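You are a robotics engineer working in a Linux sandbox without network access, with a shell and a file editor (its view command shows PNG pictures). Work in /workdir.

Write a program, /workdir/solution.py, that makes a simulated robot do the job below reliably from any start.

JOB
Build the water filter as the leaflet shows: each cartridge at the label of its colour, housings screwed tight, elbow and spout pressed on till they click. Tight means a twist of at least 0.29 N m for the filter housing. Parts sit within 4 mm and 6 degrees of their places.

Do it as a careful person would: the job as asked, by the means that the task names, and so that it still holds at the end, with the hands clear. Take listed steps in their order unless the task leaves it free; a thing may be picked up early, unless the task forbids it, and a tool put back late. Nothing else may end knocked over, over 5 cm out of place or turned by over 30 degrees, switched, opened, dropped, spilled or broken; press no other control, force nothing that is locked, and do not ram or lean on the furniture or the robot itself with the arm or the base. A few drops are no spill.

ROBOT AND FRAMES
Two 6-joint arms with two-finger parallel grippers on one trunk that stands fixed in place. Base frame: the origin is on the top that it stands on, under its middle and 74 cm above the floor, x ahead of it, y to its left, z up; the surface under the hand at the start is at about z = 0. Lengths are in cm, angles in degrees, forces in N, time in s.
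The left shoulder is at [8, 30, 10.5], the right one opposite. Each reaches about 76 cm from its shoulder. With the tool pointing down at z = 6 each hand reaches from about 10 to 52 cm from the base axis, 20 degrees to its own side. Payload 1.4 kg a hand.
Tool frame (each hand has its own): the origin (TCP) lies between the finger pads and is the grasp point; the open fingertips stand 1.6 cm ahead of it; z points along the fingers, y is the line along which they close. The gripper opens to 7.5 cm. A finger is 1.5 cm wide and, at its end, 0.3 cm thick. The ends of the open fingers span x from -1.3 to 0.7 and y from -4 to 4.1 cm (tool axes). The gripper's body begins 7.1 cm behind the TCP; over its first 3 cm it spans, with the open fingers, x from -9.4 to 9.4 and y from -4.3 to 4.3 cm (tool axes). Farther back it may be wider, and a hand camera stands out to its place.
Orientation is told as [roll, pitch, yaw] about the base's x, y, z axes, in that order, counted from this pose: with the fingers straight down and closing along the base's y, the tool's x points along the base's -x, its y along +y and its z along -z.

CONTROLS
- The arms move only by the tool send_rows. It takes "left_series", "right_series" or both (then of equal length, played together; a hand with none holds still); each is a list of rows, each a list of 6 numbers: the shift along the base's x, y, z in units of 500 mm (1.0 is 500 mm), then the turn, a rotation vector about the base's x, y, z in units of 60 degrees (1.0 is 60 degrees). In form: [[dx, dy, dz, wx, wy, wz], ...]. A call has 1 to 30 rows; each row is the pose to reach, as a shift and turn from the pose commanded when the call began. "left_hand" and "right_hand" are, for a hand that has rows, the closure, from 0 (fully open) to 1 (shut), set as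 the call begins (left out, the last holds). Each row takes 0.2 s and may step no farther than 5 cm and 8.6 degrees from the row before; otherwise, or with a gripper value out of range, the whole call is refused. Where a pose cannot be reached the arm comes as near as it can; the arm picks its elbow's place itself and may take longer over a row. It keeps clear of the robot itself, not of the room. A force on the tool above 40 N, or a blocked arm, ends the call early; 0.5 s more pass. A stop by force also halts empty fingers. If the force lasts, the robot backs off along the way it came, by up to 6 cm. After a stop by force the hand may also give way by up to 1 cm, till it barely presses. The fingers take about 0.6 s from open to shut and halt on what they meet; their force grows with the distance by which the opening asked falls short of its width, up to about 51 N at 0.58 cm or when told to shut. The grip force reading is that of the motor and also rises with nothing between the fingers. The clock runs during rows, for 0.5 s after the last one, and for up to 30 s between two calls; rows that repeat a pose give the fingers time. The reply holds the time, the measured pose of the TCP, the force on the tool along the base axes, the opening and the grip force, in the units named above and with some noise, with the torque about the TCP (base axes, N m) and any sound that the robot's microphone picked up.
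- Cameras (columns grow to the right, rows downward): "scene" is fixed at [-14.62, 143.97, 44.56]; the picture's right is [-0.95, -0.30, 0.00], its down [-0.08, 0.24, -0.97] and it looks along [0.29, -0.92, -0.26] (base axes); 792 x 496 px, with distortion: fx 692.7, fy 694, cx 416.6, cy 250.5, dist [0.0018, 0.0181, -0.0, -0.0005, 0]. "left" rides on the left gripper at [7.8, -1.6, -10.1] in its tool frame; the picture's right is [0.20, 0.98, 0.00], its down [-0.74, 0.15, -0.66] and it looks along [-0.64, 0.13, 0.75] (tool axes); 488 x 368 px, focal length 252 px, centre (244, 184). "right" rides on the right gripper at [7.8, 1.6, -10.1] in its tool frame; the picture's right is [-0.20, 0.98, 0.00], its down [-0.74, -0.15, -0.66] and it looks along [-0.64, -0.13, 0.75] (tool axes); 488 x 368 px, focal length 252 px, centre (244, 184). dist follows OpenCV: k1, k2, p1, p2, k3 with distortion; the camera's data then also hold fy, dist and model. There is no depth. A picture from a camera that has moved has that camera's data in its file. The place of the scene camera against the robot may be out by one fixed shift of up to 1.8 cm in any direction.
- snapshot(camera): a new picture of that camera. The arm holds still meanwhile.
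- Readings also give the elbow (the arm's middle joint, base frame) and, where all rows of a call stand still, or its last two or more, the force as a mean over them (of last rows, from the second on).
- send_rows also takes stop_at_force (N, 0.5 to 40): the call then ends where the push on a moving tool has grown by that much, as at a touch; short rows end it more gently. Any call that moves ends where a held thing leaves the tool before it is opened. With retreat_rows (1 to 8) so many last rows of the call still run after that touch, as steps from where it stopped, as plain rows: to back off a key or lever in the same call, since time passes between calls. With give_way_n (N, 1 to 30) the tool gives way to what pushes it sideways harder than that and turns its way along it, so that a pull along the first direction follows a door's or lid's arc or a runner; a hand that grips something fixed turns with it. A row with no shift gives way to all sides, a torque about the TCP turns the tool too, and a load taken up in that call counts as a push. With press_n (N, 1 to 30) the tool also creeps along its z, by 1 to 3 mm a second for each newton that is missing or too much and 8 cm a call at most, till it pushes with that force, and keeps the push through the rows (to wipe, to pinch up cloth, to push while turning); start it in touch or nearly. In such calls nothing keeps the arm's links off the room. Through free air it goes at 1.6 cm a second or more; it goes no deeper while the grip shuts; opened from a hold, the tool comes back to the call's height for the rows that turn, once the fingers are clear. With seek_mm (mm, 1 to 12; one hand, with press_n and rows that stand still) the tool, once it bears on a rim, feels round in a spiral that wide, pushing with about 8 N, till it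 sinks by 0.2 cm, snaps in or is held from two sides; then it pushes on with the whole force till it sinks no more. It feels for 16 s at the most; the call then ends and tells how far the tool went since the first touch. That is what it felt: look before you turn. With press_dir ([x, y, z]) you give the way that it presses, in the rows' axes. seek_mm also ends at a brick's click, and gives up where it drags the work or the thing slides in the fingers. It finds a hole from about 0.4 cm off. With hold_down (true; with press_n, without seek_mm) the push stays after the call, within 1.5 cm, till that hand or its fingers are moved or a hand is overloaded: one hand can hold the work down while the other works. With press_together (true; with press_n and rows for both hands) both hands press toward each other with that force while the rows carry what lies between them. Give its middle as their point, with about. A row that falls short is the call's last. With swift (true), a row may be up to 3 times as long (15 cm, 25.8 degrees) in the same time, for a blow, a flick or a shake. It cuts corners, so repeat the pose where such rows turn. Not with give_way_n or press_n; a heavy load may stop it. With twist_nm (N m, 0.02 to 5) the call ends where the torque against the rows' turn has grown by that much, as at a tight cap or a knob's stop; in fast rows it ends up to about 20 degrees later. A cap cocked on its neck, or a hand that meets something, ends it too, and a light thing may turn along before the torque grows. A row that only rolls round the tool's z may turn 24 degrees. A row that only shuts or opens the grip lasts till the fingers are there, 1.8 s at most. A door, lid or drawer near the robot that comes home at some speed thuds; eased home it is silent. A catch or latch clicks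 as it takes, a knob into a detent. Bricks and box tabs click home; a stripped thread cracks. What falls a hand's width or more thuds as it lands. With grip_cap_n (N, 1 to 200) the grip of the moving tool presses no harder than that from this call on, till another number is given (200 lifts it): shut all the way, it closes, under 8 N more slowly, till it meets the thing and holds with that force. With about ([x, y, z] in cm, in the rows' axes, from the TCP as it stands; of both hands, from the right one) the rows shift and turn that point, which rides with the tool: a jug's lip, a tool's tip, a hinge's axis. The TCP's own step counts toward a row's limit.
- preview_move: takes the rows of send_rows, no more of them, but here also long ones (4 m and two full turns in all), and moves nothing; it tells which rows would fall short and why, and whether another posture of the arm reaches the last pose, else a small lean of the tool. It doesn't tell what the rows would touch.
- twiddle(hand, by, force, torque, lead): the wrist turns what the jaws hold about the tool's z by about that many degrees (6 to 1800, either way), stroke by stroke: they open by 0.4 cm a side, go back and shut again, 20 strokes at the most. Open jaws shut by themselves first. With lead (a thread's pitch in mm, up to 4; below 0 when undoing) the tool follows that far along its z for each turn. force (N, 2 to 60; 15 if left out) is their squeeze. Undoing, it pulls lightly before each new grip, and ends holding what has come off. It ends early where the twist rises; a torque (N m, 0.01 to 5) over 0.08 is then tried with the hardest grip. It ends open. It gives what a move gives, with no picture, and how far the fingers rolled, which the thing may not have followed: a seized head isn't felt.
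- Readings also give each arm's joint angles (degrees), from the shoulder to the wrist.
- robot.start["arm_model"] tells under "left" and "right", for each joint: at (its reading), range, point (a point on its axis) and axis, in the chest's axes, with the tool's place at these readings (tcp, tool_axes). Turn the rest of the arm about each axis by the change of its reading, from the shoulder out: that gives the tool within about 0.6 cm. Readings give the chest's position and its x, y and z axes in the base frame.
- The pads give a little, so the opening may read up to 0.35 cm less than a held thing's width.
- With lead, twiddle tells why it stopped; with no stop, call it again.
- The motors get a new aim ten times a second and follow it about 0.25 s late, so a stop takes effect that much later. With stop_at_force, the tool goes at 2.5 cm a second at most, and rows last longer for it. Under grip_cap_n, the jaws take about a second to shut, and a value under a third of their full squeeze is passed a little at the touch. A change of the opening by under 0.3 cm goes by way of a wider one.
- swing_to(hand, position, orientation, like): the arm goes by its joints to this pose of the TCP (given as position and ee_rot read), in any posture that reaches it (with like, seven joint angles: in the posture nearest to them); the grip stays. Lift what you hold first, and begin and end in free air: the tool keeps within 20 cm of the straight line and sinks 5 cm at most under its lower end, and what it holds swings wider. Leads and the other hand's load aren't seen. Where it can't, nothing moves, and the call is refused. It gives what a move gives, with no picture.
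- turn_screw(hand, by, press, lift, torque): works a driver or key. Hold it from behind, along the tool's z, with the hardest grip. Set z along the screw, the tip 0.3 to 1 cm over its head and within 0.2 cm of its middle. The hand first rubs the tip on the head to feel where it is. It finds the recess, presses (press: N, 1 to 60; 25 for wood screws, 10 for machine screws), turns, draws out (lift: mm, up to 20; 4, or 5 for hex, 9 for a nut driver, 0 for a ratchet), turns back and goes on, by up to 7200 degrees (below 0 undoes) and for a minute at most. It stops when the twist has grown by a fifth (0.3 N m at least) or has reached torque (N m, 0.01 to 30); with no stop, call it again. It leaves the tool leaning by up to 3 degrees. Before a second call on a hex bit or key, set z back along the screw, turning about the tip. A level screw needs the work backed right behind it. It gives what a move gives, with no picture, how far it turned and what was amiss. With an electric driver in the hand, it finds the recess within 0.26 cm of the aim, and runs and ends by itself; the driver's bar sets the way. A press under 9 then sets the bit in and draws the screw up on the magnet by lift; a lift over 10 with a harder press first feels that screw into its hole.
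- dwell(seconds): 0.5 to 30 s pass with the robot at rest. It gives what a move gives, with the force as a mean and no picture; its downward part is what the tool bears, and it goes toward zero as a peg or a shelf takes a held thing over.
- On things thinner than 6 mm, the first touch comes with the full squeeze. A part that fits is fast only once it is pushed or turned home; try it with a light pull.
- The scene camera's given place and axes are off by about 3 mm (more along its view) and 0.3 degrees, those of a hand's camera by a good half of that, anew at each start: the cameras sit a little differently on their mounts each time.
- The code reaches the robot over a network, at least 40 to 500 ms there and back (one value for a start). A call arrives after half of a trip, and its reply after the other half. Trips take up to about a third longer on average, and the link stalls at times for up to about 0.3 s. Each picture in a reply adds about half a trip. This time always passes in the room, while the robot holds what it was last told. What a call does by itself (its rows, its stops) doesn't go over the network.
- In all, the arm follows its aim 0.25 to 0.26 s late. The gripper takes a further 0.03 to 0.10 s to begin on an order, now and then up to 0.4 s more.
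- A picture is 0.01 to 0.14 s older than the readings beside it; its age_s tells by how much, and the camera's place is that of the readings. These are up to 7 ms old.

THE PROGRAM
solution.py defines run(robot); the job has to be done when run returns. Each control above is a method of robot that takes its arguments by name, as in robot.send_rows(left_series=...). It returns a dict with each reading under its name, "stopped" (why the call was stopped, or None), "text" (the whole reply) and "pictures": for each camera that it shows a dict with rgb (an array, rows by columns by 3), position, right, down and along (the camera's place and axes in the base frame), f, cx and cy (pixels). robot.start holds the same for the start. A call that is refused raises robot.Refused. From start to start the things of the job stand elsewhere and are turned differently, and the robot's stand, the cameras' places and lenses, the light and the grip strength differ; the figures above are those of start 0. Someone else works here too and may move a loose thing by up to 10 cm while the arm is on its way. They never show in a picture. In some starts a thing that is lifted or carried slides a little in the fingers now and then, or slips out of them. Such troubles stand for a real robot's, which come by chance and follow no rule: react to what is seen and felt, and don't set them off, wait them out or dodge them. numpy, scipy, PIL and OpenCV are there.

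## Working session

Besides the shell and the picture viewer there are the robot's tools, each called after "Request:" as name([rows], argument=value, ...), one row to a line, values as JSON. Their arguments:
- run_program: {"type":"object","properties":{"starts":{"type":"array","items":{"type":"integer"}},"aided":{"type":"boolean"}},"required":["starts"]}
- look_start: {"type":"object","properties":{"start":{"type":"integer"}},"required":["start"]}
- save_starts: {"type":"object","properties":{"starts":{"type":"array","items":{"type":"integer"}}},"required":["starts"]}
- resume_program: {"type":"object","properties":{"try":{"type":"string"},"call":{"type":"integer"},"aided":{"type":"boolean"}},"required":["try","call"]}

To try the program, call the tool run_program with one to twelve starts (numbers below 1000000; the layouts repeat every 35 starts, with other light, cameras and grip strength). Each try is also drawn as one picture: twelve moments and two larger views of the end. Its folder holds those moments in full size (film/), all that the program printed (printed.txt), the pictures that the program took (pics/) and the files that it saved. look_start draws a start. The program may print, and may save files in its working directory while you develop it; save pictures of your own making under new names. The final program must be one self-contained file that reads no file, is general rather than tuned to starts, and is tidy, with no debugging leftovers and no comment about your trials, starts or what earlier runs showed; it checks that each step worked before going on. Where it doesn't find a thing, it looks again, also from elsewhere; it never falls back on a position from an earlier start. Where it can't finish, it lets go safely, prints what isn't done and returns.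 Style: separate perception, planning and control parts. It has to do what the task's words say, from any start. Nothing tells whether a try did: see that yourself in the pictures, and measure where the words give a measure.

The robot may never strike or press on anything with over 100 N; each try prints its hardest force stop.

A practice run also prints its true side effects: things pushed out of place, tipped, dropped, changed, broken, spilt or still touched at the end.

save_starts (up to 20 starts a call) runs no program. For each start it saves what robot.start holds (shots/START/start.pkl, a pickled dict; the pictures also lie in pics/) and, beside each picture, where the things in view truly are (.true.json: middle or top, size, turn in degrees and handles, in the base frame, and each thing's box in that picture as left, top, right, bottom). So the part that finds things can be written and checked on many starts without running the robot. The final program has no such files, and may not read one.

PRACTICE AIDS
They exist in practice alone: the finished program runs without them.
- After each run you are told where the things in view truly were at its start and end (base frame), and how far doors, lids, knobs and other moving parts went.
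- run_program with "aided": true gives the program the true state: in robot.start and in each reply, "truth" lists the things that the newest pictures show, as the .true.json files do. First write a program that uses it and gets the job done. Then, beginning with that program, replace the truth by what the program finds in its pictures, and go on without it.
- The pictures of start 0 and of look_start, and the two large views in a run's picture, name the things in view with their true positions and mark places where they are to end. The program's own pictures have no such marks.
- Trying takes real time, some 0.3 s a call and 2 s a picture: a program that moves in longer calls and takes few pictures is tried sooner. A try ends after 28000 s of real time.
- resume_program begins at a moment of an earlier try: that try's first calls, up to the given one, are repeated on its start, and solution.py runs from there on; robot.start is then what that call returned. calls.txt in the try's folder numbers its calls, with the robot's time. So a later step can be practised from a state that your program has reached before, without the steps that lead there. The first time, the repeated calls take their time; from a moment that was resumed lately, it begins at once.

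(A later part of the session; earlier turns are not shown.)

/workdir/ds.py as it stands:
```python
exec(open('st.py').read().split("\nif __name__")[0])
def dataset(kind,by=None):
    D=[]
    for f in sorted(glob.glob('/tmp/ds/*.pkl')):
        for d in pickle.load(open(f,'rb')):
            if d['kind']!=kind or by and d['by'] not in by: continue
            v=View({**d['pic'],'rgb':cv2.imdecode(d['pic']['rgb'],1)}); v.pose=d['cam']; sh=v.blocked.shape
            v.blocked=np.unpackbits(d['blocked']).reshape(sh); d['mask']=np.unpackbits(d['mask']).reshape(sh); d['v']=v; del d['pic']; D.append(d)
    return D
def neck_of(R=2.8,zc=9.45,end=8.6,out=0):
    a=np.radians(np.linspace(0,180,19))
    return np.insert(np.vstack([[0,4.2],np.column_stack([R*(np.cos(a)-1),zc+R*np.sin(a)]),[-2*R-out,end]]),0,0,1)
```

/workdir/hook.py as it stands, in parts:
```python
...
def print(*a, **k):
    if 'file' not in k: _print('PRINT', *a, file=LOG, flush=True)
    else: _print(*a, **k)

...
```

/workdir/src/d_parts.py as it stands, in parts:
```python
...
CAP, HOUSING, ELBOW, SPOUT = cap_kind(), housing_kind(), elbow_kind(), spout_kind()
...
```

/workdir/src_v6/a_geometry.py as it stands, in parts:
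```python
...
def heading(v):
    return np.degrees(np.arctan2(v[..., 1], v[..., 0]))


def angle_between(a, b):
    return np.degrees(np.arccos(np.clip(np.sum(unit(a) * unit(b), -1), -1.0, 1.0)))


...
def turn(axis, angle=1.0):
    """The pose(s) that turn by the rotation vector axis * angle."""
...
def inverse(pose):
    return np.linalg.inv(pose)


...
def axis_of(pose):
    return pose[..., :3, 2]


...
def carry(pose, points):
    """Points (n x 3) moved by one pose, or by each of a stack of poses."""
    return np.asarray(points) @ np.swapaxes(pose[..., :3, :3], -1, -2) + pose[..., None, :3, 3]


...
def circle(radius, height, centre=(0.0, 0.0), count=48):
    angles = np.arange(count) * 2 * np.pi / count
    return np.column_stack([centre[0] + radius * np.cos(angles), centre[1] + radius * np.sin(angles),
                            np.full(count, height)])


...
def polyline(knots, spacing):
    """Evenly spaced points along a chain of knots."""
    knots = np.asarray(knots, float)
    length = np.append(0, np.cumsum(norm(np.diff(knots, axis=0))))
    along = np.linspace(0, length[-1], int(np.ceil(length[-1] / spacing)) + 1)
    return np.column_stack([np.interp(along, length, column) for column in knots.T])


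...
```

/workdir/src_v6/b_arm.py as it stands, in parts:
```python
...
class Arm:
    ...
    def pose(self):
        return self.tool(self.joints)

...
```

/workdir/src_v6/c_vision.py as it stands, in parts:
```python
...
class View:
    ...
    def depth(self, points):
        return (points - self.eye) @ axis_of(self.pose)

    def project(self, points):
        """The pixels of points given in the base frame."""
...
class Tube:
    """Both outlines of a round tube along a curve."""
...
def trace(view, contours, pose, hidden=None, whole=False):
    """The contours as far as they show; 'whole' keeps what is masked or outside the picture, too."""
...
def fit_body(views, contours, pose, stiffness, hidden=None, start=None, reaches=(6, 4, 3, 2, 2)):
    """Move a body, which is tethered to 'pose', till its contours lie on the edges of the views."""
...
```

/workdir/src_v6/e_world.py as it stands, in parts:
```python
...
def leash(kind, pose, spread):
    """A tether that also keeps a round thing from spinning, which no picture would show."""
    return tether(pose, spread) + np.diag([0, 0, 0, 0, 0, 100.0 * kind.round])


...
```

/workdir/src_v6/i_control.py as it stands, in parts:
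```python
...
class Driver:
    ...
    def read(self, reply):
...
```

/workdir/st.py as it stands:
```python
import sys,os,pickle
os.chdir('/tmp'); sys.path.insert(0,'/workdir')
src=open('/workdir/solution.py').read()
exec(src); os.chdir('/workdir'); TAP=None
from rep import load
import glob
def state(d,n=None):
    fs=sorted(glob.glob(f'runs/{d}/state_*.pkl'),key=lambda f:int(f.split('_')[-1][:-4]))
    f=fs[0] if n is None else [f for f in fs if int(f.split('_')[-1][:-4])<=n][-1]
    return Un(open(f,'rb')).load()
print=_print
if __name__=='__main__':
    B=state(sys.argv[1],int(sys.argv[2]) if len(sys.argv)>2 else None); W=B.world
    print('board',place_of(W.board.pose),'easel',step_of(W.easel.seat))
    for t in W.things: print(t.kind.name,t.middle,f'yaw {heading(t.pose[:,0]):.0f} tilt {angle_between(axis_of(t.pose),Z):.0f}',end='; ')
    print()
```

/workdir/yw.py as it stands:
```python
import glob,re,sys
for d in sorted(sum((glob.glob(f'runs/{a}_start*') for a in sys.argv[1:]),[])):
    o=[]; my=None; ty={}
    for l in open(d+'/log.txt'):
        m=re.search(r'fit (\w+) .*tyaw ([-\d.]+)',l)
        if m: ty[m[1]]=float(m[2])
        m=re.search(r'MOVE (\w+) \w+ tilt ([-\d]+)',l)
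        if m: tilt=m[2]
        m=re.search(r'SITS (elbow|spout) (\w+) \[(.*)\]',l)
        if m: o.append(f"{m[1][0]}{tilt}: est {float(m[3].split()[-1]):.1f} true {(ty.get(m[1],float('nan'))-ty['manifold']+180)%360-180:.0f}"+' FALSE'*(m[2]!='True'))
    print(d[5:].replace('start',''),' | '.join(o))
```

```bash
cd /workdir; cat > sy.py <<'E'
exec(open('ds.py').read())
D=dataset('spout',['sight'])
print(len(D),sum(bool(d['truth']) for d in D))
d=[d for d in D if d['truth']][0]; print(d['truth'])
import collections
by=collections.defaultdict(list)
for d in D: by[d['run']].append(d)
for r,ds in by.items():
    print(r,' '.join(f"{d['n']}:{heading(d['pose'][:,0]):.1f}>{heading(d['fit'][:,0]):.1f}({d['sup']:.2f})"+(f"T{d['truth'][0].get('yaw',d['truth'][0].get('turn'))}" if d['truth'] else '') for d in ds))
E
python sy.py 2>&1 | cut -c1-330 | head -60
```

```text
195 9
[{'name': 'swan-neck spout', 'centre': [32.4, -23.1, 7.1], 'size': [3.8, 7.9, 12.7], 'yaw': -57.0, 'tilt': 0, 'foot_top_z': [0.7, 13.4]}]
019_start1 659:85.5>83.8(0.68) 661:83.8>85.1(0.76) 677:179.9>179.8(0.72) 680:179.8>-179.8(0.73) 682:-180.0>179.3(0.69)
019_start11 928:85.1>84.9(0.77) 930:85.1>85.1(0.78) 943:-29.7>-21.0(0.68) 945:-21.6>-24.5(0.51) 947:-24.6>-26.5(0.56)
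019_start13 596:164.2>164.8(0.67) 598:164.7>166.2(0.64)
019_start15 621:-89.3>-90.2(0.70) 623:-89.8>-89.8(0.73)
019_start16 650:-90.2>-89.5(0.72) 652:-89.4>-89.4(0.66)
019_start2 664:-17.8>-18.0(0.69) 666:-17.8>-17.5(0.72) 678:30.1>29.4(0.76) 681:29.4>30.6(0.75) 683:30.6>30.8(0.72)
019_start20 749:-91.2>-89.8(0.76) 751:-89.8>-91.4(0.70) 766:0.1>2.8(0.73) 769:2.7>2.6(0.72) 771:2.6>1.8(0.69)
019_start21 672:-90.3>-89.7(0.67) 674:-90.1>-88.5(0.70)
019_start24 662:-90.3>-90.1(0.74) 664:-90.2>-89.8(0.71)
019_start5 629:-89.8>-89.6(0.69) 631:-89.7>-90.0(0.69) 643:-0.2>-2.3(0.59) 646:-2.3>-0.6(0.76) 648:-0.5>-0.9(0.72)
019_start7 682:-125.9>-126.5(0.62) 684:-126.3>-127.6(0.60)
020_start37 657:-19.2>-18.5(0.72) 659:-18.9>-17.7(0.76) 672:30.0>29.6(0.59) 675:29.6>30.8(0.72) 677:30.9>31.0(0.68)
020_start45 626:-165.7>-164.1(0.66) 628:-164.1>-164.4(0.69)
020_start46 636:85.1>84.8(0.78) 638:85.0>84.6(0.78) 650:60.0>59.6(0.71) 653:59.7>60.1(0.75) 655:59.9>60.3(0.71)
020_start53 639:110.1>109.6(0.69) 641:109.7>110.0(0.74) 654:-30.2>-29.5(0.70) 657:-29.5>-29.7(0.53) 659:-29.6>-29.4(0.65)
020_start55 633:-90.4>-90.4(0.62) 635:-90.4>-90.5(0.72) 651:-0.1>-1.5(0.68) 654:-1.6>-0.4(0.81) 656:-0.4>-0.2(0.80)
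020_start58 612:45.3>45.2(0.66) 614:45.2>44.4(0.70) 627:0.2>0.8(0.78) 630:0.8>1.5(0.76) 632:1.1>1.4(0.72)
020_start61 609:-89.8>-89.6(0.75) 611:-89.7>-89.6(0.77)
020_start62 667:-90.7>-90.1(0.72) 669:-90.5>-89.8(0.77)
020_start64 642:85.3>85.6(0.80) 644:85.4>85.4(0.76) 658:0.1>-0.2(0.77) 661:-0.2>-0.1(0.71) 663:-0.1>-0.1(0.69)
020_start66 653:-102.8>-103.2(0.67) 655:-103.2>-102.6(0.66)
020_start67 633:-60.1>-60.0(0.69) 635:-60.1>-60.2(0.71) 647:-30.0>-30.2(0.74) 674:-30.2>-30.4(0.78) 676:-30.3>-30.8(0.73)
020_start69 613:-87.8>-88.5(0.63) 615:-88.3>-87.7(0.74)
021_start100 854:-91.4>-91.6(0.63) 856:-91.4>-91.9(0.74)
021_start103 785:-90.5>-89.4(0.73) 787:-89.4>-92.0(0.75)
021_start70 722:-90.8>-90.6(0.68) 724:-90.8>-89.6(0.66) 744:59.5>69.7(0.59) 745:69.6>72.3(0.61) 760:-59.7>-55.3(0.71)T-57.0 762:-55.5>-56.6(0.75) 764:-56.2>-56.1(0.71)T-57.0
021_start73 701:121.7>120.6(0.82)T121.0 703:121.4>121.4(0.73)T121.0 723:147.8>148.4(0.60)T147.0 725:148.1>147.4(0.64)T147.0
021_start76 883:-94.2>-93.9(0.74) 885:-94.1>-93.3(0.71)
021_start78 810:73.4>73.9(0.66) 812:73.5>74.3(0.64) 824:30.0>29.1(0.71) 827:29.0>28.7(0.68) 829:28.8>29.0(0.73)
021_start79 721:-179.8>-179.2(0.75) 723:-179.2>-179.2(0.68) 743:177.8>178.3(0.70) 745:178.1>178.7(0.66) 759:-60.0>-60.7(0.74) 761:-60.6>-61.1(0.74) 763:-60.8>-60.6(0.70)
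021_start82 963:-83.1>-83.0(0.69) 965:-83.1>-83.1(0.73) 985:86.0>85.4(0.70) 986:86.4>85.8(0.70) 998:-60.0>-64.1(0.76) 1000:-64.5>-60.6(0.78) 1002:-60.5>-59.9(0.75)
021_start84 1179:-89.9>-89.7(0.70) 1181:-89.9>-90.3(0.73)
021_start89 830:144.4>144.2(0.73) 832:144.4>143.4(0.74)
022_start12 124:-83.1>-82.6(0.71) 126:-82.9>-82.8(0.64) 145:-133.6>-132.9(0.77) 147:-136.2>-137.7(0.68) 160:135.8>59.7(0.65) 162:61.8>55.0(0.66) 164:54.6>52.5(0.61) 176:-179.9>178.0(0.65) 178:177.8>178.4(0.70) 180:178.2>178.4(0.68)
022_start19 155:144.0>143.1(0.68) 157:143.6>143.5(0.71) 169:150.0>149.3(0.67) 172:149.1>149.7(0.67) 174:149.5>149.1(0.70) 195:161.2>161.4(0.85) 197:161.6>161.6(0.79) 211:-80.9>20.8(0.74) 213:20.8>8.8(0.59) 215:8.8>0.9(0.58) 228:30.3>39.1(0.75) 232:39.9>41.0(0.70) 234:41.2>41.4(0.67)
022_start2 139:-18.0>-17.8(0.63) 141:-17.9>-17.8(0.52) 153:-0.1>4.2(0.62) 155:3.3>1.9(0.64) 157:1.9>1.2(0.60)
022_start20 163:-91.2>-90.6(0.67) 165:-90.9>-92.2(0.68) 177:0.2>1.9(0.70) 180:2.1>1.9(0.69) 182:2.0>1.4(0.68) 201:-9.6>-11.7(0.66) 203:-11.7>-16.5(0.68) 216:170.7>-179.1(0.34) 225:175.6>175.0(0.63) 227:176.8>175.7(0.59) 240:180.0>-178.3(0.59) 242:-178.6>-179.3(0.78) 244:-179.1>-179.0(0.83)
022_start3 83:121.0>120.7(0.71) 85:120.9>121.2(0.79) 98:179.7>179.8(0.77) 101:179.8>179.2(0.77) 103:179.5>179.4(0.71) 125:22.4>35.7(0.70) 127:35.7>36.6(0.67) 141:-32.1>-25.5(0.47) 145:-25.5>-27.9(0.48) 147:-27.9>-30.2(0.54) 151:-30.2>-30.2(0.51) 153:-30.2>-31.6(0.61) 158:-31.4>-30.2(0.57) 160:-30.0>-29.4(0.67)
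022_start33 107:-90.6>-90.1(0.64) 109:-90.4>-90.7(0.68)
022_start6 124:-93.1>-93.1(0.69) 126:-93.1>-93.2(0.73) 146:-94.5>-93.7(0.61) 148:-93.6>-92.3(0.66) 165:-96.2>-92.5(0.68) 167:-92.5>-94.9(0.71)
022_start9 90:178.7>179.4(0.78) 92:178.8>179.6(0.74) 104:-120.1>-120.4(0.69) 106:-120.5>-119.5(0.65) 108:-119.5>-119.7(0.64) 129:174.0>174.0(0.83)T175.0 131:172.8>174.2(0.79)T175.0 144:119.9>113.0(0.67)T119.0 146:113.7>112.2(0.65) 148:112.4>111.7(0.61)
```

```bash
cd /workdir; cat > sy.py <<'E'
exec(open('ds.py').read())
D=dataset('spout',['sight'])
import collections
def model(R=2.8,zc=9.45,end=8.3,r=.37,rn=.4,sp=.3):
    neck=neck_of(R,zc,zc-0.01)[:-1]
    return [Tube(polyline(neck,sp),r),Tube(polyline(np.array([[0,-2*R,zc-.2],[0,-2*R,end]]),sp),rn)]+SPOUT.contours[1:]
def best(d,cs):
    st=leash(SPOUT,d['fit'],[.3,.3,.15,.5,.5,6])
    fs=[fit_body([d['v']],cs,d['fit'],st,[d['mask']],start=d['fit']@turn(Z,a),reaches=(4,3,2,2)) for a in np.arange(-10,10.1,2)]
    f=max(fs,key=lambda f:f.count); return f
if __name__=='__main__':
    by=collections.defaultdict(list)
    for d in D:
        if angle_between(axis_of(d['fit']),Z)<10: by[d['run']].append(d)
    M=model()
    for r,ds in by.items():
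        o=[]
        for d in ds:
            f=best(d,M); o.append(f"{d['n']}:{heading(d['fit'][:,0]):.1f}>{heading(f.pose[:,0]):.1f}({f.support:.2f},{1/np.sqrt(1/np.linalg.inv(f.information+leash(SPOUT,d['fit'],[.3,.3,.15,.5,.5,20]))[5,5]):.1f})")
        print(r[:4]+r[9:],*o)
E
time python sy.py 2>&1 | cut -c1-330 | head -60
```

```text
019_1 659:83.8>82.6(0.71,0.3) 661:85.1>82.9(0.75,0.2) 677:179.8>179.9(0.79,0.2) 680:-179.8>-176.9(0.72,0.2) 682:179.3>-176.2(0.75,0.1)
019_11 928:84.9>77.6(0.76,3.5) 930:85.1>86.8(0.76,0.9) 943:-21.0>-21.9(0.71,0.7) 945:-24.5>-24.7(0.53,0.2) 947:-26.5>-26.7(0.60,0.2)
019_13 596:164.8>171.5(0.80,0.2) 598:166.2>171.6(0.74,0.2)
019_15 621:-90.2>-90.4(0.69,0.2) 623:-89.8>-85.9(0.72,0.2)
019_16 650:-89.5>-88.5(0.71,0.2) 652:-89.4>-90.1(0.73,0.2)
019_2 664:-18.0>-18.3(0.72,0.2) 666:-17.5>-17.5(0.72,0.2) 678:29.4>25.0(0.79,0.2) 681:30.6>32.4(0.79,0.3) 683:30.8>35.6(0.71,0.2)
019_20 749:-89.8>-89.5(0.78,0.2) 751:-91.4>-89.7(0.75,0.2) 766:2.8>-4.0(0.74,0.2) 769:2.6>-0.3(0.79,0.3) 771:1.8>1.4(0.70,0.2)
019_21 672:-89.7>-90.0(0.67,0.2) 674:-88.5>-88.4(0.74,0.2)
019_24 662:-90.1>-90.0(0.75,0.2) 664:-89.8>-89.9(0.74,0.2)
019_5 629:-89.6>-89.6(0.70,0.2) 631:-90.0>-89.3(0.77,0.2) 643:-2.3>-8.1(0.65,0.2) 646:-0.6>0.8(0.84,0.3) 648:-0.9>-1.1(0.77,0.3)
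019_7 682:-126.5>-126.5(0.65,0.3) 684:-127.6>-137.9(0.61,0.2)
020_37 657:-18.5>-18.4(0.76,0.2) 659:-17.7>-15.8(0.71,0.2) 672:29.6>25.3(0.60,0.2) 675:30.8>32.5(0.76,0.3) 677:31.0>29.1(0.72,0.3)
020_45 626:-164.1>-163.5(0.66,0.2) 628:-164.4>-159.3(0.69,0.2)
020_46 636:84.8>84.4(0.81,0.2) 638:84.6>84.7(0.81,0.2) 650:59.6>60.0(0.75,0.2) 653:60.1>60.6(0.77,0.2) 655:60.3>60.7(0.75,0.2)
020_53 639:109.6>109.9(0.71,0.3) 641:110.0>109.2(0.72,0.2) 654:-29.5>-29.3(0.72,0.2) 657:-29.7>-29.8(0.63,0.2) 659:-29.4>-29.0(0.66,0.2)
020_55 633:-90.4>-90.3(0.70,0.2) 635:-90.5>-95.8(0.70,0.2) 651:-1.5>0.8(0.76,0.2) 654:-0.4>1.4(0.83,0.2) 656:-0.2>7.0(0.76,0.2)
020_58 612:45.2>44.4(0.68,0.2) 614:44.4>46.3(0.63,0.2) 627:0.8>0.5(0.79,0.2) 630:1.5>1.5(0.75,0.2) 632:1.4>1.1(0.75,0.2)
020_61 609:-89.6>-89.9(0.74,0.3) 611:-89.6>-90.3(0.75,0.2)
020_62 667:-90.1>-90.0(0.71,0.2) 669:-89.8>-89.0(0.78,0.2)
020_64 642:85.6>87.3(0.81,0.3) 644:85.4>85.6(0.76,0.2) 658:-0.2>-0.2(0.79,0.2) 661:-0.1>-0.0(0.72,0.3) 663:-0.1>0.4(0.77,0.2)
020_66 653:-103.2>-103.6(0.72,0.2) 655:-102.6>-103.7(0.71,0.2)
020_67 633:-60.0>-60.5(0.71,0.2) 635:-60.2>-60.4(0.76,0.2) 647:-30.2>-30.6(0.79,0.2) 674:-30.4>-30.6(0.80,0.2) 676:-30.8>-30.8(0.75,0.2)
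020_69 613:-88.5>-88.2(0.62,0.3) 615:-87.7>-88.1(0.69,0.2)
021_100 854:-91.6>-92.2(0.67,0.2) 856:-91.9>-91.3(0.75,0.2)
021_103 785:-89.4>-88.4(0.72,0.2) 787:-92.0>-92.8(0.76,0.2)
021_70 722:-90.6>-91.0(0.69,0.2) 724:-89.6>-85.4(0.72,0.1) 760:-55.3>-55.1(0.74,0.3) 762:-56.6>-56.9(0.76,0.2) 764:-56.1>-56.2(0.73,0.2)
021_73 701:120.6>121.6(0.82,0.3) 703:121.4>123.2(0.74,0.2) 723:148.4>155.3(0.62,0.3) 725:147.4>149.3(0.69,0.2)
021_76 883:-93.9>-94.1(0.75,0.2) 885:-93.3>-94.4(0.73,0.2)
021_78 810:73.9>72.2(0.69,0.3) 812:74.3>74.1(0.65,0.2) 824:29.1>28.7(0.69,0.3) 827:28.7>28.5(0.70,0.2) 829:29.0>29.1(0.76,0.2)
021_79 721:-179.2>179.9(0.75,0.3) 723:-179.2>-179.1(0.71,0.2) 743:178.3>178.9(0.71,0.3) 745:178.7>178.7(0.66,0.2) 759:-60.7>-60.7(0.70,0.2) 761:-61.1>-61.3(0.77,0.2) 763:-60.6>-63.3(0.73,0.2)
021_82 963:-83.0>-83.0(0.70,0.2) 965:-83.1>-82.9(0.78,0.2) 998:-64.1>-67.9(0.76,1.6) 1000:-60.6>-60.4(0.80,0.2) 1002:-59.9>-60.4(0.76,0.2)
021_84 1179:-89.7>-89.5(0.67,0.3) 1181:-90.3>-89.1(0.74,0.2)
021_89 830:144.2>143.2(0.73,0.3) 832:143.4>142.2(0.76,0.2)
022_12 124:-82.6>-82.2(0.69,0.2) 126:-82.8>-82.8(0.64,0.2) 176:178.0>175.9(0.65,0.4) 178:178.4>175.4(0.74,0.2) 180:178.4>-175.3(0.79,0.2)
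022_19 155:143.1>142.3(0.71,0.3) 157:143.5>143.7(0.73,0.2) 169:149.3>150.1(0.71,0.2) 172:149.7>150.0(0.76,0.2) 174:149.1>149.7(0.68,0.2) 228:39.1>40.4(0.72,0.5) 232:41.0>40.9(0.72,0.2) 234:41.4>41.7(0.70,0.2)
022_2 139:-17.8>-15.3(0.61,1.7) 141:-17.8>-15.8(0.53,1.1) 153:4.2>3.6(0.61,1.1) 155:1.9>0.7(0.63,0.7) 157:1.2>-0.3(0.61,0.5)
022_20 163:-90.6>-89.8(0.71,0.3) 165:-92.2>-93.4(0.74,0.1) 177:1.9>3.8(0.71,0.2) 180:1.9>2.3(0.68,0.3) 182:1.4>1.5(0.68,0.2) 240:-178.3>-178.2(0.60,0.4) 242:-179.3>-177.8(0.81,0.3) 244:-179.0>-179.2(0.82,0.2)
022_3 83:120.7>122.1(0.76,0.2) 85:121.2>121.4(0.79,0.2) 98:179.8>179.9(0.79,0.2) 101:179.2>179.0(0.74,0.2) 103:179.4>179.3(0.73,0.2) 141:-25.5>-35.6(0.48,0.6) 145:-27.9>-34.4(0.57,0.4) 147:-30.2>-39.8(0.55,0.2) 151:-30.2>-34.3(0.52,0.3) 153:-31.6>-33.8(0.57,0.2) 158:-30.2>-21.6(0.60,0.2) 160:-29.4>-21.7(0.64,0.2)
022_33 107:-90.1>-89.7(0.65,0.2) 109:-90.7>-92.8(0.72,0.2)
022_6 124:-93.1>-93.8(0.68,0.3) 126:-93.2>-93.4(0.74,0.2) 146:-93.7>-85.8(0.65,0.2) 148:-92.3>-87.5(0.76,0.1) 165:-92.5>-91.8(0.69,0.3) 167:-94.9>-97.3(0.73,0.2)
022_9 90:179.4>-179.8(0.78,0.3) 92:179.6>-179.5(0.77,0.2) 104:-120.4>-119.3(0.73,0.2) 106:-119.5>-119.1(0.69,0.2) 108:-119.7>-119.9(0.68,0.2) 144:113.0>110.2(0.69,0.7) 146:112.2>120.1(0.82,0.4) 148:111.7>120.5(0.79,0.2)
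real	0m19.900s
user	0m19.491s
sys	0m0.311s
```

```bash
cd /workdir; cat > sy2.py <<'E'
__name__='x'
exec(open('sy.py').read())
M=model(); T=[]
for key in sys.argv[1:]:
    r,n=key.split(':'); r=r.replace('_','_start'); d=[d for d in D if d['run']==r and d['n']==int(n)][0]; v=d['v']
    f=best(d,M); S=2
    im=cv2.resize(np.clip(v.rgb,0,255).astype(np.uint8),None,fx=S,fy=S,interpolation=cv2.INTER_CUBIC)[:,:,::-1].copy()
    for cs,p,c in ((SPOUT.contours,d['fit'],(0,255,0)),(M,f.pose,(0,0,255))):
        t=trace(v,cs,p,d['mask'])
        for x,y in v.project(carry(p,t.points)): cv2.circle(im,(int((x+.5)*S),int((y+.5)*S)),1,c,-1)
    cv2.putText(im,key,(5,20),0,.7,(0,255,255),2); T.append(im)
while len(T)%2: T.append(T[0]*0)
cv2.imwrite('v/a.png',np.vstack([np.hstack(T[i:i+2]) for i in range(0,len(T),2)]))
E
python sy2.py 019_13:598 020_55:656 019_1:682 022_9:148
```

```text
(no output)
```

View /workdir/v/a.png

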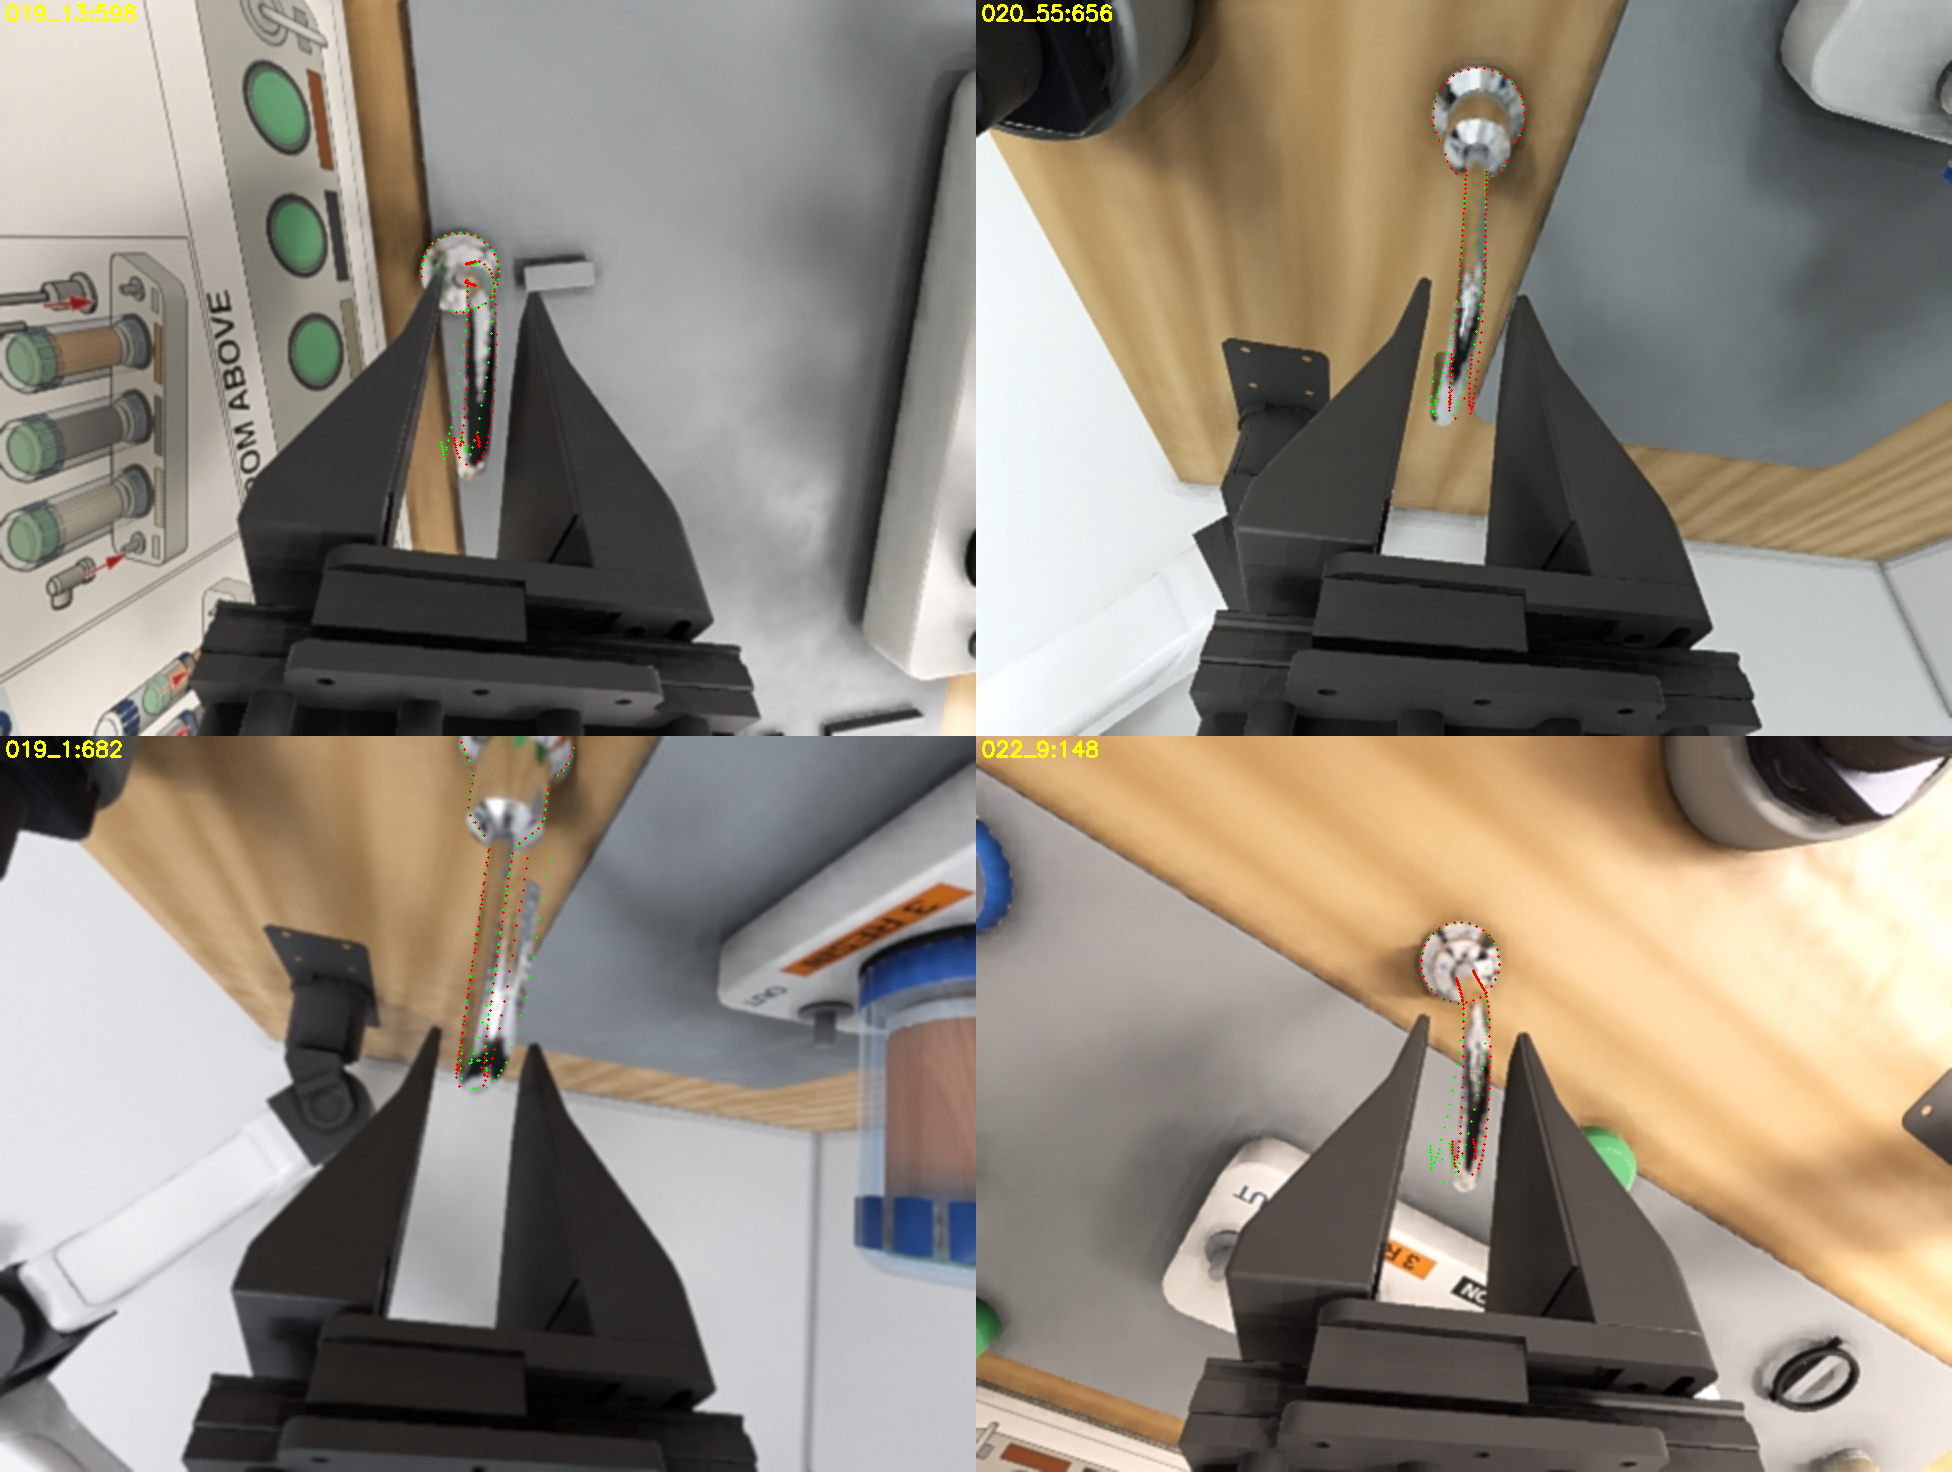

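```bash
cd /workdir; sed -n 1,92p src/c_vision.py; cat > sy3.py <<'E'
__name__='x'
exec(open('sy.py').read())
NECK=polyline(neck_of(end=8.4)[3:],.15)
A=np.arange(-12,12.1,.5)
def region(d,pose,c=.35,sat=12):
    v=d['v']; s=cv2.GaussianBlur(v.rgb,(0,0),1.0)
    g=np.sqrt((cv2.Sobel(s,-1,1,0)**2+cv2.Sobel(s,-1,0,1)**2).sum(2))/8; g=(g/(g+sat*.4)-c)*(d['mask']==0)*(v.blocked==0)
    out=[]
    for a in A:
        P=carry(pose@turn(Z,a),NECK); m=np.zeros(g.shape,np.uint8)
        for (x,y),z in zip(v.project(P),v.depth(P)):
            if z>1: cv2.circle(m,(int(x*16),int(y*16)),int(16*(252*.37/z+1)),255,-1,cv2.LINE_AA,4)
        out.append((g*m).sum()/255)
    return np.array(out)
if sys.argv[0]=='sy3.py':
    by=collections.defaultdict(list)
    for d in D:
        if angle_between(axis_of(d['fit']),Z)<10: by[d['run']].append(d)
    for r,ds in by.items():
        o=[]
        for d in ds:
            s=region(d,d['fit']); y=heading(d['fit'][:,0]); k=s.argmax(); mg=s[k]-s[np.abs(A-A[k])>=3].max()
            o.append(f"{d['n']}:{y:.1f}>{y+A[k]:.1f}({mg:.0f})")
        print(r[:4]+r[9:],*o)
E
time python sy3.py 2>&1 | cut -c1-330 | head -60
```

```text
from b_arm import *
# ======================================================================================
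# Perception 1: pictures, and the fitting of a body's contours to them
# ======================================================================================


class View:
    """A picture with the model of its camera; a hand's picture keeps the arm's readings."""

    def __init__(self, picture, arm=None):
        self.rgb = cv2.GaussianBlur(np.asarray(picture["rgb"], np.float32), (0, 0), 0.6)
        self.focal = np.array([picture["f"], picture.get("fy", picture["f"])])
        self.centre = np.array([picture["cx"], picture["cy"]]) - 0.5
        self.lens = picture.get("dist")
        self.size = np.array(self.rgb.shape[1::-1])
        self.pose = frame(picture["right"], picture["down"], picture["along"], picture["position"])
        self.blocked = np.zeros(self.rgb.shape[:2], np.uint8)
        self.arm = arm
        self.joints = arm and arm.joints
        self.refresh()

    def refresh(self):
        """Take on what is now known of the arm's errors."""
        if self.arm:
            self.pose = self.arm.tool(self.joints) @ self.arm.mount

    @cached_property
    def smooth(self):
        return cv2.GaussianBlur(self.rgb, (0, 0), 2)

    @property
    def eye(self):
        return place_of(self.pose)

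    def depth(self, points):
        return (points - self.eye) @ axis_of(self.pose)

    def project(self, points):
        """The pixels of points given in the base frame."""
        local = (points - self.eye) @ self.pose[:3, :3]
        flat = np.clip(local[..., :2] / np.maximum(local[..., 2:], 0.05), -40, 40)
        if self.lens is not None:
            square = np.minimum(np.sum(flat ** 2, -1, keepdims=True), 1.5)
            k1, k2, p1, p2, k3 = self.lens
            flat = (flat * (1 + square * (k1 + square * (k2 + square * k3)))
                    + 2 * flat * (flat @ [p2, p1])[..., None] + square * [p2, p1])
        return flat * self.focal + self.centre

    def cover(self, clouds, margin=0):
        """The mask of what convex clouds of points (base frame) cover, grown by a margin in pixels."""
        mask = np.zeros(self.rgb.shape[:2], np.uint8)
        for cloud in clouds:
            cloud = cloud[self.depth(cloud) > 0.5]
            if len(cloud) > 2:
                hull = cv2.convexHull(np.round(self.project(cloud)).astype(np.int32))
                cv2.fillConvexPoly(mask, hull, 1)
                if margin:
                    cv2.polylines(mask, [hull], True, 1, 2 * margin)
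        return mask

    def shows(self, pixels, hidden=None):
        """Which pixels lie in the picture, clear of the robot and of a mask."""
        inside = np.all((pixels > 2) & (pixels < self.size - 3), -1)
        return inside & (pick(self.blocked if hidden is None else self.blocked | hidden, pixels) == 0)


def pick(image, pixels):
    """The values of the nearest pixels."""
    columns = np.clip(np.round(pixels[..., 0]), 0, image.shape[1] - 1).astype(int)
    rows = np.clip(np.round(pixels[..., 1]), 0, image.shape[0] - 1).astype(int)
    return image[rows, columns]


# What a surface has more of than its surroundings, as weights of red, green and blue.
LIGHTER = np.array([0.2, 0.3, 0.5])
DARKER = np.array([-0.4, -0.4, -0.2])
REDDER = np.array([0.7, -0.7, 0.0])
GREENER = np.array([-0.8, 1.1, -0.3])
BLUER = np.array([-0.8, -0.2, 1.0])
YELLOWER = np.array([0.7, 0.3, -1.0])


@dataclass
class Silhouette:
    """The outline of a convex cloud of points. Without a contrast, any change of colour counts."""
    cloud: np.ndarray
    contrast: np.ndarray = None
    weight: float = 1.0
    behind: tuple = ()

    def sample(self, view, pose):
        """Points on the contour (body frame) and their outward normals in the picture."""
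019_1 659:83.8>84.3(6) 661:85.1>86.1(18) 677:179.8>179.3(26) 680:-179.8>-180.3(5) 682:179.3>179.8(137)
019_11 928:84.9>73.4(2) 930:85.1>73.6(2) 943:-21.0>-28.0(8) 945:-24.5>-27.5(70) 947:-26.5>-27.0(93)
019_13 596:164.8>171.3(39) 598:166.2>170.7(37)
019_15 621:-90.2>-90.7(75) 623:-89.8>-90.3(39)
019_16 650:-89.5>-90.0(73) 652:-89.4>-90.4(80)
019_2 664:-18.0>-17.5(21) 666:-17.5>-17.5(35) 678:29.4>24.9(24) 681:30.6>30.1(14) 683:30.8>32.3(16)
019_20 749:-89.8>-89.3(59) 751:-91.4>-91.9(11) 766:2.8>2.3(55) 769:2.6>4.1(8) 771:1.8>1.3(24)
019_21 672:-89.7>-90.7(47) 674:-88.5>-90.0(66)
019_24 662:-90.1>-80.1(21) 664:-89.8>-88.8(67)
019_5 629:-89.6>-89.1(32) 631:-90.0>-89.0(63) 643:-2.3>-2.8(95) 646:-0.6>-1.6(9) 648:-0.9>0.1(7)
019_7 682:-126.5>-126.0(21) 684:-127.6>-128.1(21)
020_37 657:-18.5>-18.0(28) 659:-17.7>-17.2(38) 672:29.6>30.1(29) 675:30.8>29.8(10) 677:31.0>30.5(17)
020_45 626:-164.1>-164.6(35) 628:-164.4>-164.9(93)
020_46 636:84.8>86.8(10) 638:84.6>85.1(7) 650:59.6>60.1(25) 653:60.1>60.1(24) 655:60.3>59.3(7)
020_53 639:109.6>107.6(1) 641:110.0>109.5(23) 654:-29.5>-29.0(21) 657:-29.7>-29.7(42) 659:-29.4>-29.4(2)
020_55 633:-90.4>-89.9(11) 635:-90.5>-90.0(73) 651:-1.5>1.0(54) 654:-0.4>0.6(11) 656:-0.2>1.3(22)
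020_58 612:45.2>44.2(16) 614:44.4>44.9(21) 627:0.8>0.8(22) 630:1.5>2.0(38) 632:1.4>1.4(88)
020_61 609:-89.6>-89.1(48) 611:-89.6>-90.1(44)
020_62 667:-90.1>-90.6(8) 669:-89.8>-90.3(103)
020_64 642:85.6>88.1(3) 644:85.4>84.4(26) 658:-0.2>-0.7(22) 661:-0.1>0.4(28) 663:-0.1>0.4(94)
020_66 653:-103.2>-104.7(51) 655:-102.6>-104.6(76)
020_67 633:-60.0>-60.5(88) 635:-60.2>-60.7(101) 647:-30.2>-30.7(84) 674:-30.4>-30.9(44) 676:-30.8>-30.8(69)
020_69 613:-88.5>-89.5(48) 615:-87.7>-88.2(53)
021_100 854:-91.6>-91.6(10) 856:-91.9>-92.9(25)
021_103 785:-89.4>-89.9(42) 787:-92.0>-92.0(28)
021_70 722:-90.6>-91.1(25) 724:-89.6>-91.1(86) 760:-55.3>-56.3(96) 762:-56.6>-61.6(3) 764:-56.1>-60.6(0)
021_73 701:120.6>132.1(8) 703:121.4>122.4(20) 723:148.4>148.4(12) 725:147.4>147.4(90)
021_76 883:-93.9>-94.4(11) 885:-93.3>-94.8(12)
021_78 810:73.9>69.4(3) 812:74.3>72.3(7) 824:29.1>31.1(14) 827:28.7>28.7(19) 829:29.0>29.0(28)
021_79 721:-179.2>-179.2(66) 723:-179.2>-179.2(89) 743:178.3>178.8(80) 745:178.7>178.7(91) 759:-60.7>-60.7(79) 761:-61.1>-61.1(22) 763:-60.6>-61.1(13)
021_82 963:-83.0>-82.5(59) 965:-83.1>-83.1(40) 998:-64.1>-66.1(2) 1000:-60.6>-60.1(50) 1002:-59.9>-60.4(91)
021_84 1179:-89.7>-89.7(48) 1181:-90.3>-90.3(63)
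021_89 830:144.2>156.2(11) 832:143.4>143.4(16)
022_12 124:-82.6>-82.6(71) 126:-82.8>-82.8(76) 176:178.0>178.5(15) 178:178.4>180.4(3) 180:178.4>184.4(88)
022_19 155:143.1>155.1(17) 157:143.5>145.5(20) 169:149.3>151.8(24) 172:149.7>150.2(46) 174:149.1>149.6(103) 228:39.1>42.1(13) 232:41.0>41.0(32) 234:41.4>41.9(29)
022_2 139:-17.8>-29.8(2) 141:-17.8>-21.8(14) 153:4.2>1.7(13) 155:1.9>-0.6(16) 157:1.2>-1.8(19)
022_20 163:-90.6>-90.1(42) 165:-92.2>-89.7(39) 177:1.9>2.4(67) 180:1.9>-4.1(2) 182:1.4>0.9(21) 240:-178.3>-176.8(37) 242:-179.3>-180.3(9) 244:-179.0>-180.0(11)
022_3 83:120.7>120.7(18) 85:121.2>121.7(27) 98:179.8>179.8(32) 101:179.2>178.7(15) 103:179.4>178.9(103) 141:-25.5>-19.5(11) 145:-27.9>-39.9(10) 147:-30.2>-35.7(22) 151:-30.2>-29.7(4) 153:-31.6>-37.1(14) 158:-30.2>-18.2(24) 160:-29.4>-17.4(17)
022_33 107:-90.1>-90.6(43) 109:-90.7>-91.2(88)
022_6 124:-93.1>-93.1(28) 126:-93.2>-93.2(89) 146:-93.7>-93.2(18) 148:-92.3>-92.8(14) 165:-92.5>-92.5(31) 167:-94.9>-94.4(23)
022_9 90:179.4>179.9(51) 92:179.6>179.6(88) 104:-120.4>-119.9(56) 106:-119.5>-119.0(40) 108:-119.7>-119.7(38) 144:113.0>120.0(2) 146:112.2>119.2(16) 148:111.7>119.2(47)
real	0m6.095s
user	0m6.004s
sys	0m0.253s
```

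```bash
cd /workdir; python yw.py 019 020 021 022 > /tmp/yw.txt; cat > sy4.py <<'E'
exec(open('sy3.py').read())
D=dataset('spout',['sight','sight_held','fit_at_seat'])
Y={l.split()[0]:l.strip() for l in open('/tmp/yw.txt')}
by=collections.defaultdict(list)
for d in D:
    if angle_between(axis_of(d['fit']),Z)<10: by[d['run']].append(d)
for r,ds in by.items():
    o=[]; last=max([i for i,d in enumerate(ds) if d['by']=='sight'],default=1)
    for d in ds[last-1:]:
        s=region(d,d['fit']); k=s.argmax(); mg=s[k]-s[np.abs(A)<=1].max()
        o.append(f"{ {'sight':'s','sight_held':'h','fit_at_seat':'f'}[d['by']]}{A[k]:+.1f}"+(f"({mg:.0f})" if mg>.5 else ''))
    e=carry(inverse(ds[last]['fit']),[ds[last]['v'].eye])[0]
    print(r[:4]+r[9:],e.round().astype(int),*o,'|',Y[r[:4]+r[9:]].split(': ')[-1])
E
time python sy4.py 2>&1 | cut -c1-230 | head -60
```

```text
019_1 [  2 -15  15] s-0.5 s+0.5 h+0.0 h-3.0(38) h-3.5(59) h-4.0(79) h-3.5(84) h-4.0(77) h-4.0(89) | est -1.3 true nan
019_11 [ -1 -15  15] s-3.0(39) s-0.5 h-0.5 h-2.5(19) h-2.5(7) h-1.5(2) h-1.0 | est -1.2 true nan
019_13 [-1  0 25] s+6.5(61) s+4.5(40) h+5.0(45) h+4.5(42) h+5.5(51) h+4.5(44) h+4.5(41) | est -0.1 true nan
019_15 [  2 -12  19] s-0.5 s-0.5 h+3.0(21) h+0.0 h-1.0 h-1.0 h-1.0 | est -0.2 true nan
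019_16 [ -2 -10  22] s-0.5 s-1.0 h-3.0(44) h+0.0 h-0.5 h-0.5 h+0.0 | est -0.1 true nan
019_2 [-2 14 18] s-0.5 s+1.5(1) h+11.0(28) h+12.0(30) h+12.0(34) h+12.0(38) h+12.0(29) | est 2.5 true nan
019_20 [-2 10 22] s+1.5 s-0.5 h+12.0(31) h+11.5(30) h+9.5(33) h+10.0(39) h+10.0(34) | est 0.3 true nan
019_21 [  2 -14  18] s-1.0 s-1.5(6) h-2.5(51) h-3.0(56) h-4.5(91) h-4.5(90) | est 0.3 true nan
019_24 [  2 -14  18] s+10.0(21) s+1.0 h+2.0(9) h-1.0 h-1.5(4) h-0.5 h-1.5(3) h-0.5 | est 0.9 true nan
019_5 [-2 14 18] s-1.0 s+1.0 h+10.0(26) h-12.0(28) h+9.5(25) h+10.0(27) | est 2.7 true nan
019_7 [ -2 -12  20] s+0.5 s-0.5 h-2.0(23) h+0.0 h+0.0 h+0.0 h+0.0 | est 1.2 true nan
020_37 [-2 14 18] s-1.0 s-0.5 h+12.0(46) h+12.0(42) h+12.0(51) h+12.0(55) h+12.0(68) f-2.0(5) | est 2.7 true nan
020_45 [  2 -14  18] s-0.5 s-0.5 h-1.5(16) h+3.5(32) h+3.5(14) h+3.0(25) f-2.5(20) | est 2.5 true nan
020_46 [ -2 -10  22] s+0.0 s-1.0 h+0.5 h+0.5 h+0.5 h+0.5 h+0.5 f+0.0 | est -0.3 true nan
020_53 [ -2 -10  22] s+0.0 s+0.0 h+0.5 h+1.0 h+1.0 h+0.5 h+0.5 f+0.5 | est 1.7 true nan
020_55 [-2 10 21] s+1.0 s+1.5 h+9.5(3) h-1.5(1) h-1.5 h-1.0 h-0.5 h-1.5 f+0.0 | est 0.3 true nan
020_58 [ -2 -14  18] s+0.5 s+0.0 h-2.5(35) h+0.5 h-1.5(2) h-1.5(1) h-0.5 h-0.5 f+0.0 | est 0.4 true nan
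020_61 [ -2 -12  20] s+0.5 s-0.5 h-3.0(24) h-2.5(10) h+0.5 h+1.0 h+1.0 f-0.5 | est 0.3 true nan
020_62 [  2 -14  18] s-0.5 s-0.5 h-0.5 h-1.5(4) h-1.5(8) h-1.5(7) f-0.5 | est 0.3 true nan
020_64 [ -1 -12  20] s+0.5 s+0.5 h+0.0 h+1.5(6) h+1.5(4) h+1.5(5) h+1.5(9) h+1.5(7) f+0.0 | est 0.2 true nan
020_66 [  2 -15  16] s-1.5 s-2.0(10) h+2.0(16) h+4.5(230) h+4.5(121) h-9.0(89) h+4.0(87) f-0.5 | est -0.5 true nan
020_67 [  2 -12  20] s-0.5 s+0.0 h-0.5 h-1.0 h-1.5(5) h-1.0 h-1.0 f-0.5 | est 0.4 true nan
020_69 [  1 -14  18] s-1.0 s-0.5 h+1.0 h-5.0(66) h-9.5(88) h-10.0(110) f-2.0(11) | est -0.9 true nan
021_100 [ -2 -14  17] s+0.0 s-1.0 h-2.0(37) | est -0.5 true nan
021_103 [ -1 -12  20] s-0.5 s+0.0 h-0.5 | 021_103
021_70 [ -2 -12  20] s-5.0(3) s-4.5 h-4.0(5) h-0.5 h-0.5 h+0.0 h+0.0 f+0.0 | est -0.2 true 33
021_73 [  2 -12  20] s+0.0 s+0.0 h-2.0(16) h-2.5(28) h-1.5(14) h-1.5(9) h-1.0 f-0.5 | est -0.1 true 0
021_76 [  2 -15  15] s-0.5 s-1.5(2) h+0.0 h-3.0(8) h-3.5(22) h-8.0(33) f-3.5(39) | est -0.2 true nan
021_78 [ -2 -14  18] s+0.0 s+0.0 h-3.5(19) h+0.0 h-0.5 h-1.0 h-0.5 h-0.5 f+0.0 | est 0.7 true nan
021_79 [ -2 -15  15] s+0.0 s-0.5 h+1.0 h+5.0(18) h+4.5(13) h-2.5(15) f-0.5 | est -0.4 true nan
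021_82 [ -2 -15  16] s+0.5 s-0.5 h-3.0(40) h-1.0 h-0.5 h-1.0 f-0.5 | est -0.4 true nan
021_84 [ -2 -12  20] s+0.0 s+0.0 h-3.0(15) h+1.0 h+1.5(9) h+1.5(7) f+0.0 | est 1.8 true nan
021_89 [ 1 12 20] s+12.0(30) s+0.0 h-10.5(20) | 021_89
022_12 [ -2 -15  15] s+2.0(4) s+6.0(88) h+6.0(411) h+7.5(261) h+8.0(240) h+9.5(210) h+9.5(241) f+1.5(5) | est 0.5 true nan
022_19 [ -1 -13  20] s+0.0 s+0.5 h+1.0 h+1.0 h+0.5 h+0.5 h+0.5 f-0.5 | est -0.8 true nan
022_2 [-13   9   9] s-2.5(8) s-3.0(9) h+12.0(24) | est 0.5 true nan
022_20 [-2 14 15] s-1.0 s-1.0 h+9.5(57) h+10.0(66) h+9.5(60) h+10.5(74) f-1.5(1) | est -0.1 true nan
022_3 [-2  5 25] s+12.0(138) s+12.0(86) h+3.5(13) h+7.0(62) h+10.0(52) h+11.5(58) f-1.0 | est 1.5 true nan
022_33 [ -2 -12  20] s-0.5 s-0.5 h-2.0(27) | est 0.3 true 1
Traceback (most recent call last):
  File "/workdir/sy4.py", line 13, in <module>
    print(r[:4]+r[9:],e.round().astype(int),*o,'|',Y[r[:4]+r[9:]].split(': ')[-1])
                                                   ~^^^^^^^^^^^^^
KeyError: '022_6'Traceback (most recent call last):
  File "/workdir/yw.py", line 10, in <module>
    if m: o.append(f"{m[1][0]}{tilt}: est {float(m[3].split()[-1]):.1f} true {(ty.get(m[1],float('nan'))-ty['manifold']+180)%360-180:.0f}"+' FALSE'*(m[2]!='True'))
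                                                                                                         ~~^^^^^^^^^^^^
KeyError: 'manifold'

real	0m13.604s
user	0m12.108s
sys	0m1.674s
```

```bash
cd /workdir; ls runs/019_start13 | grep -v state_ ; ls runs/019_start13/film; ls runs/019_start13/pics | tail -4; tail -c 1500 runs/019_start13/printed.txt; grep -n -i "spout" runs/019_start13/log.txt | tail -20 | cut -c1-220
```

```text
calls.txt
film
film.png
log.txt
ov
pics
printed.txt
replies.pkl
solution.py
00_0s.png
01_39s.png
02_81s.png
03_139s.png
04_200s.png
05_291s.png
06_451s.png
07_629s.png
08_822s.png
09_965s.png
10_1133s.png
11_1288s.png
672_left.json
672_left.png
682_left.json
682_left.png
998:=== ADVANCE spout 1 call 594 cpu 38
1000:MOVE spout left tilt -30 cost 6.5 [44.92 -1.61  7.05] -> [14.07 -7.42  3.96] OUT
1003:   fit spout sup 0.67 n 73 moved [-0.33 -0.55 -0.02] turn 0.7 tilt 0.2 at [45.15 -0.22  7.03]
1006:   fit spout sup 0.64 n 68 moved [-0.04  0.03 -0.24] turn 1.5 tilt 0.3 at [45.07 -0.21  6.81]
1013:   fit spout sup 0.82 n 39 moved [0.05 0.09 0.  ] turn 0.6 tilt 1.3 at [45.04 -0.1   9.28]
1017:   fit spout sup 0.73 n 36 moved [-0.02 -0.07 -0.  ] turn 0.6 tilt 4.8 at [11.03 -7.42 13.55]
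1022:   fit spout sup 0.75 n 37 moved [0.01 0.02 0.  ] turn 0.7 tilt 3.9 at [11.33 -7.28 12.53]
1026:   fit spout sup 0.80 n 39 moved [-0.01  0.01 -0.  ] turn 0.5 tilt 4.9 at [11.42 -7.21 12.08]
1033:   fit spout sup 0.76 n 37 moved [0. 0. 0.] turn 0.1 tilt 4.6 at [11.49 -7.26 12.44]
1034:  SLIDE spout False [0.03 0.04 1.2 ]
1043:  SLIDE spout True [-0.14 -0.02 -0.17]
1048:   fit spout sup 0.72 n 76 moved [ 0.04 -0.02 -0.26] turn 0.7 tilt 5.2 at [11.38 -7.25  9.91]
1049:   SITS spout True [ 0.01  0.02 -0.26  0.59  0.39 -0.12]
```

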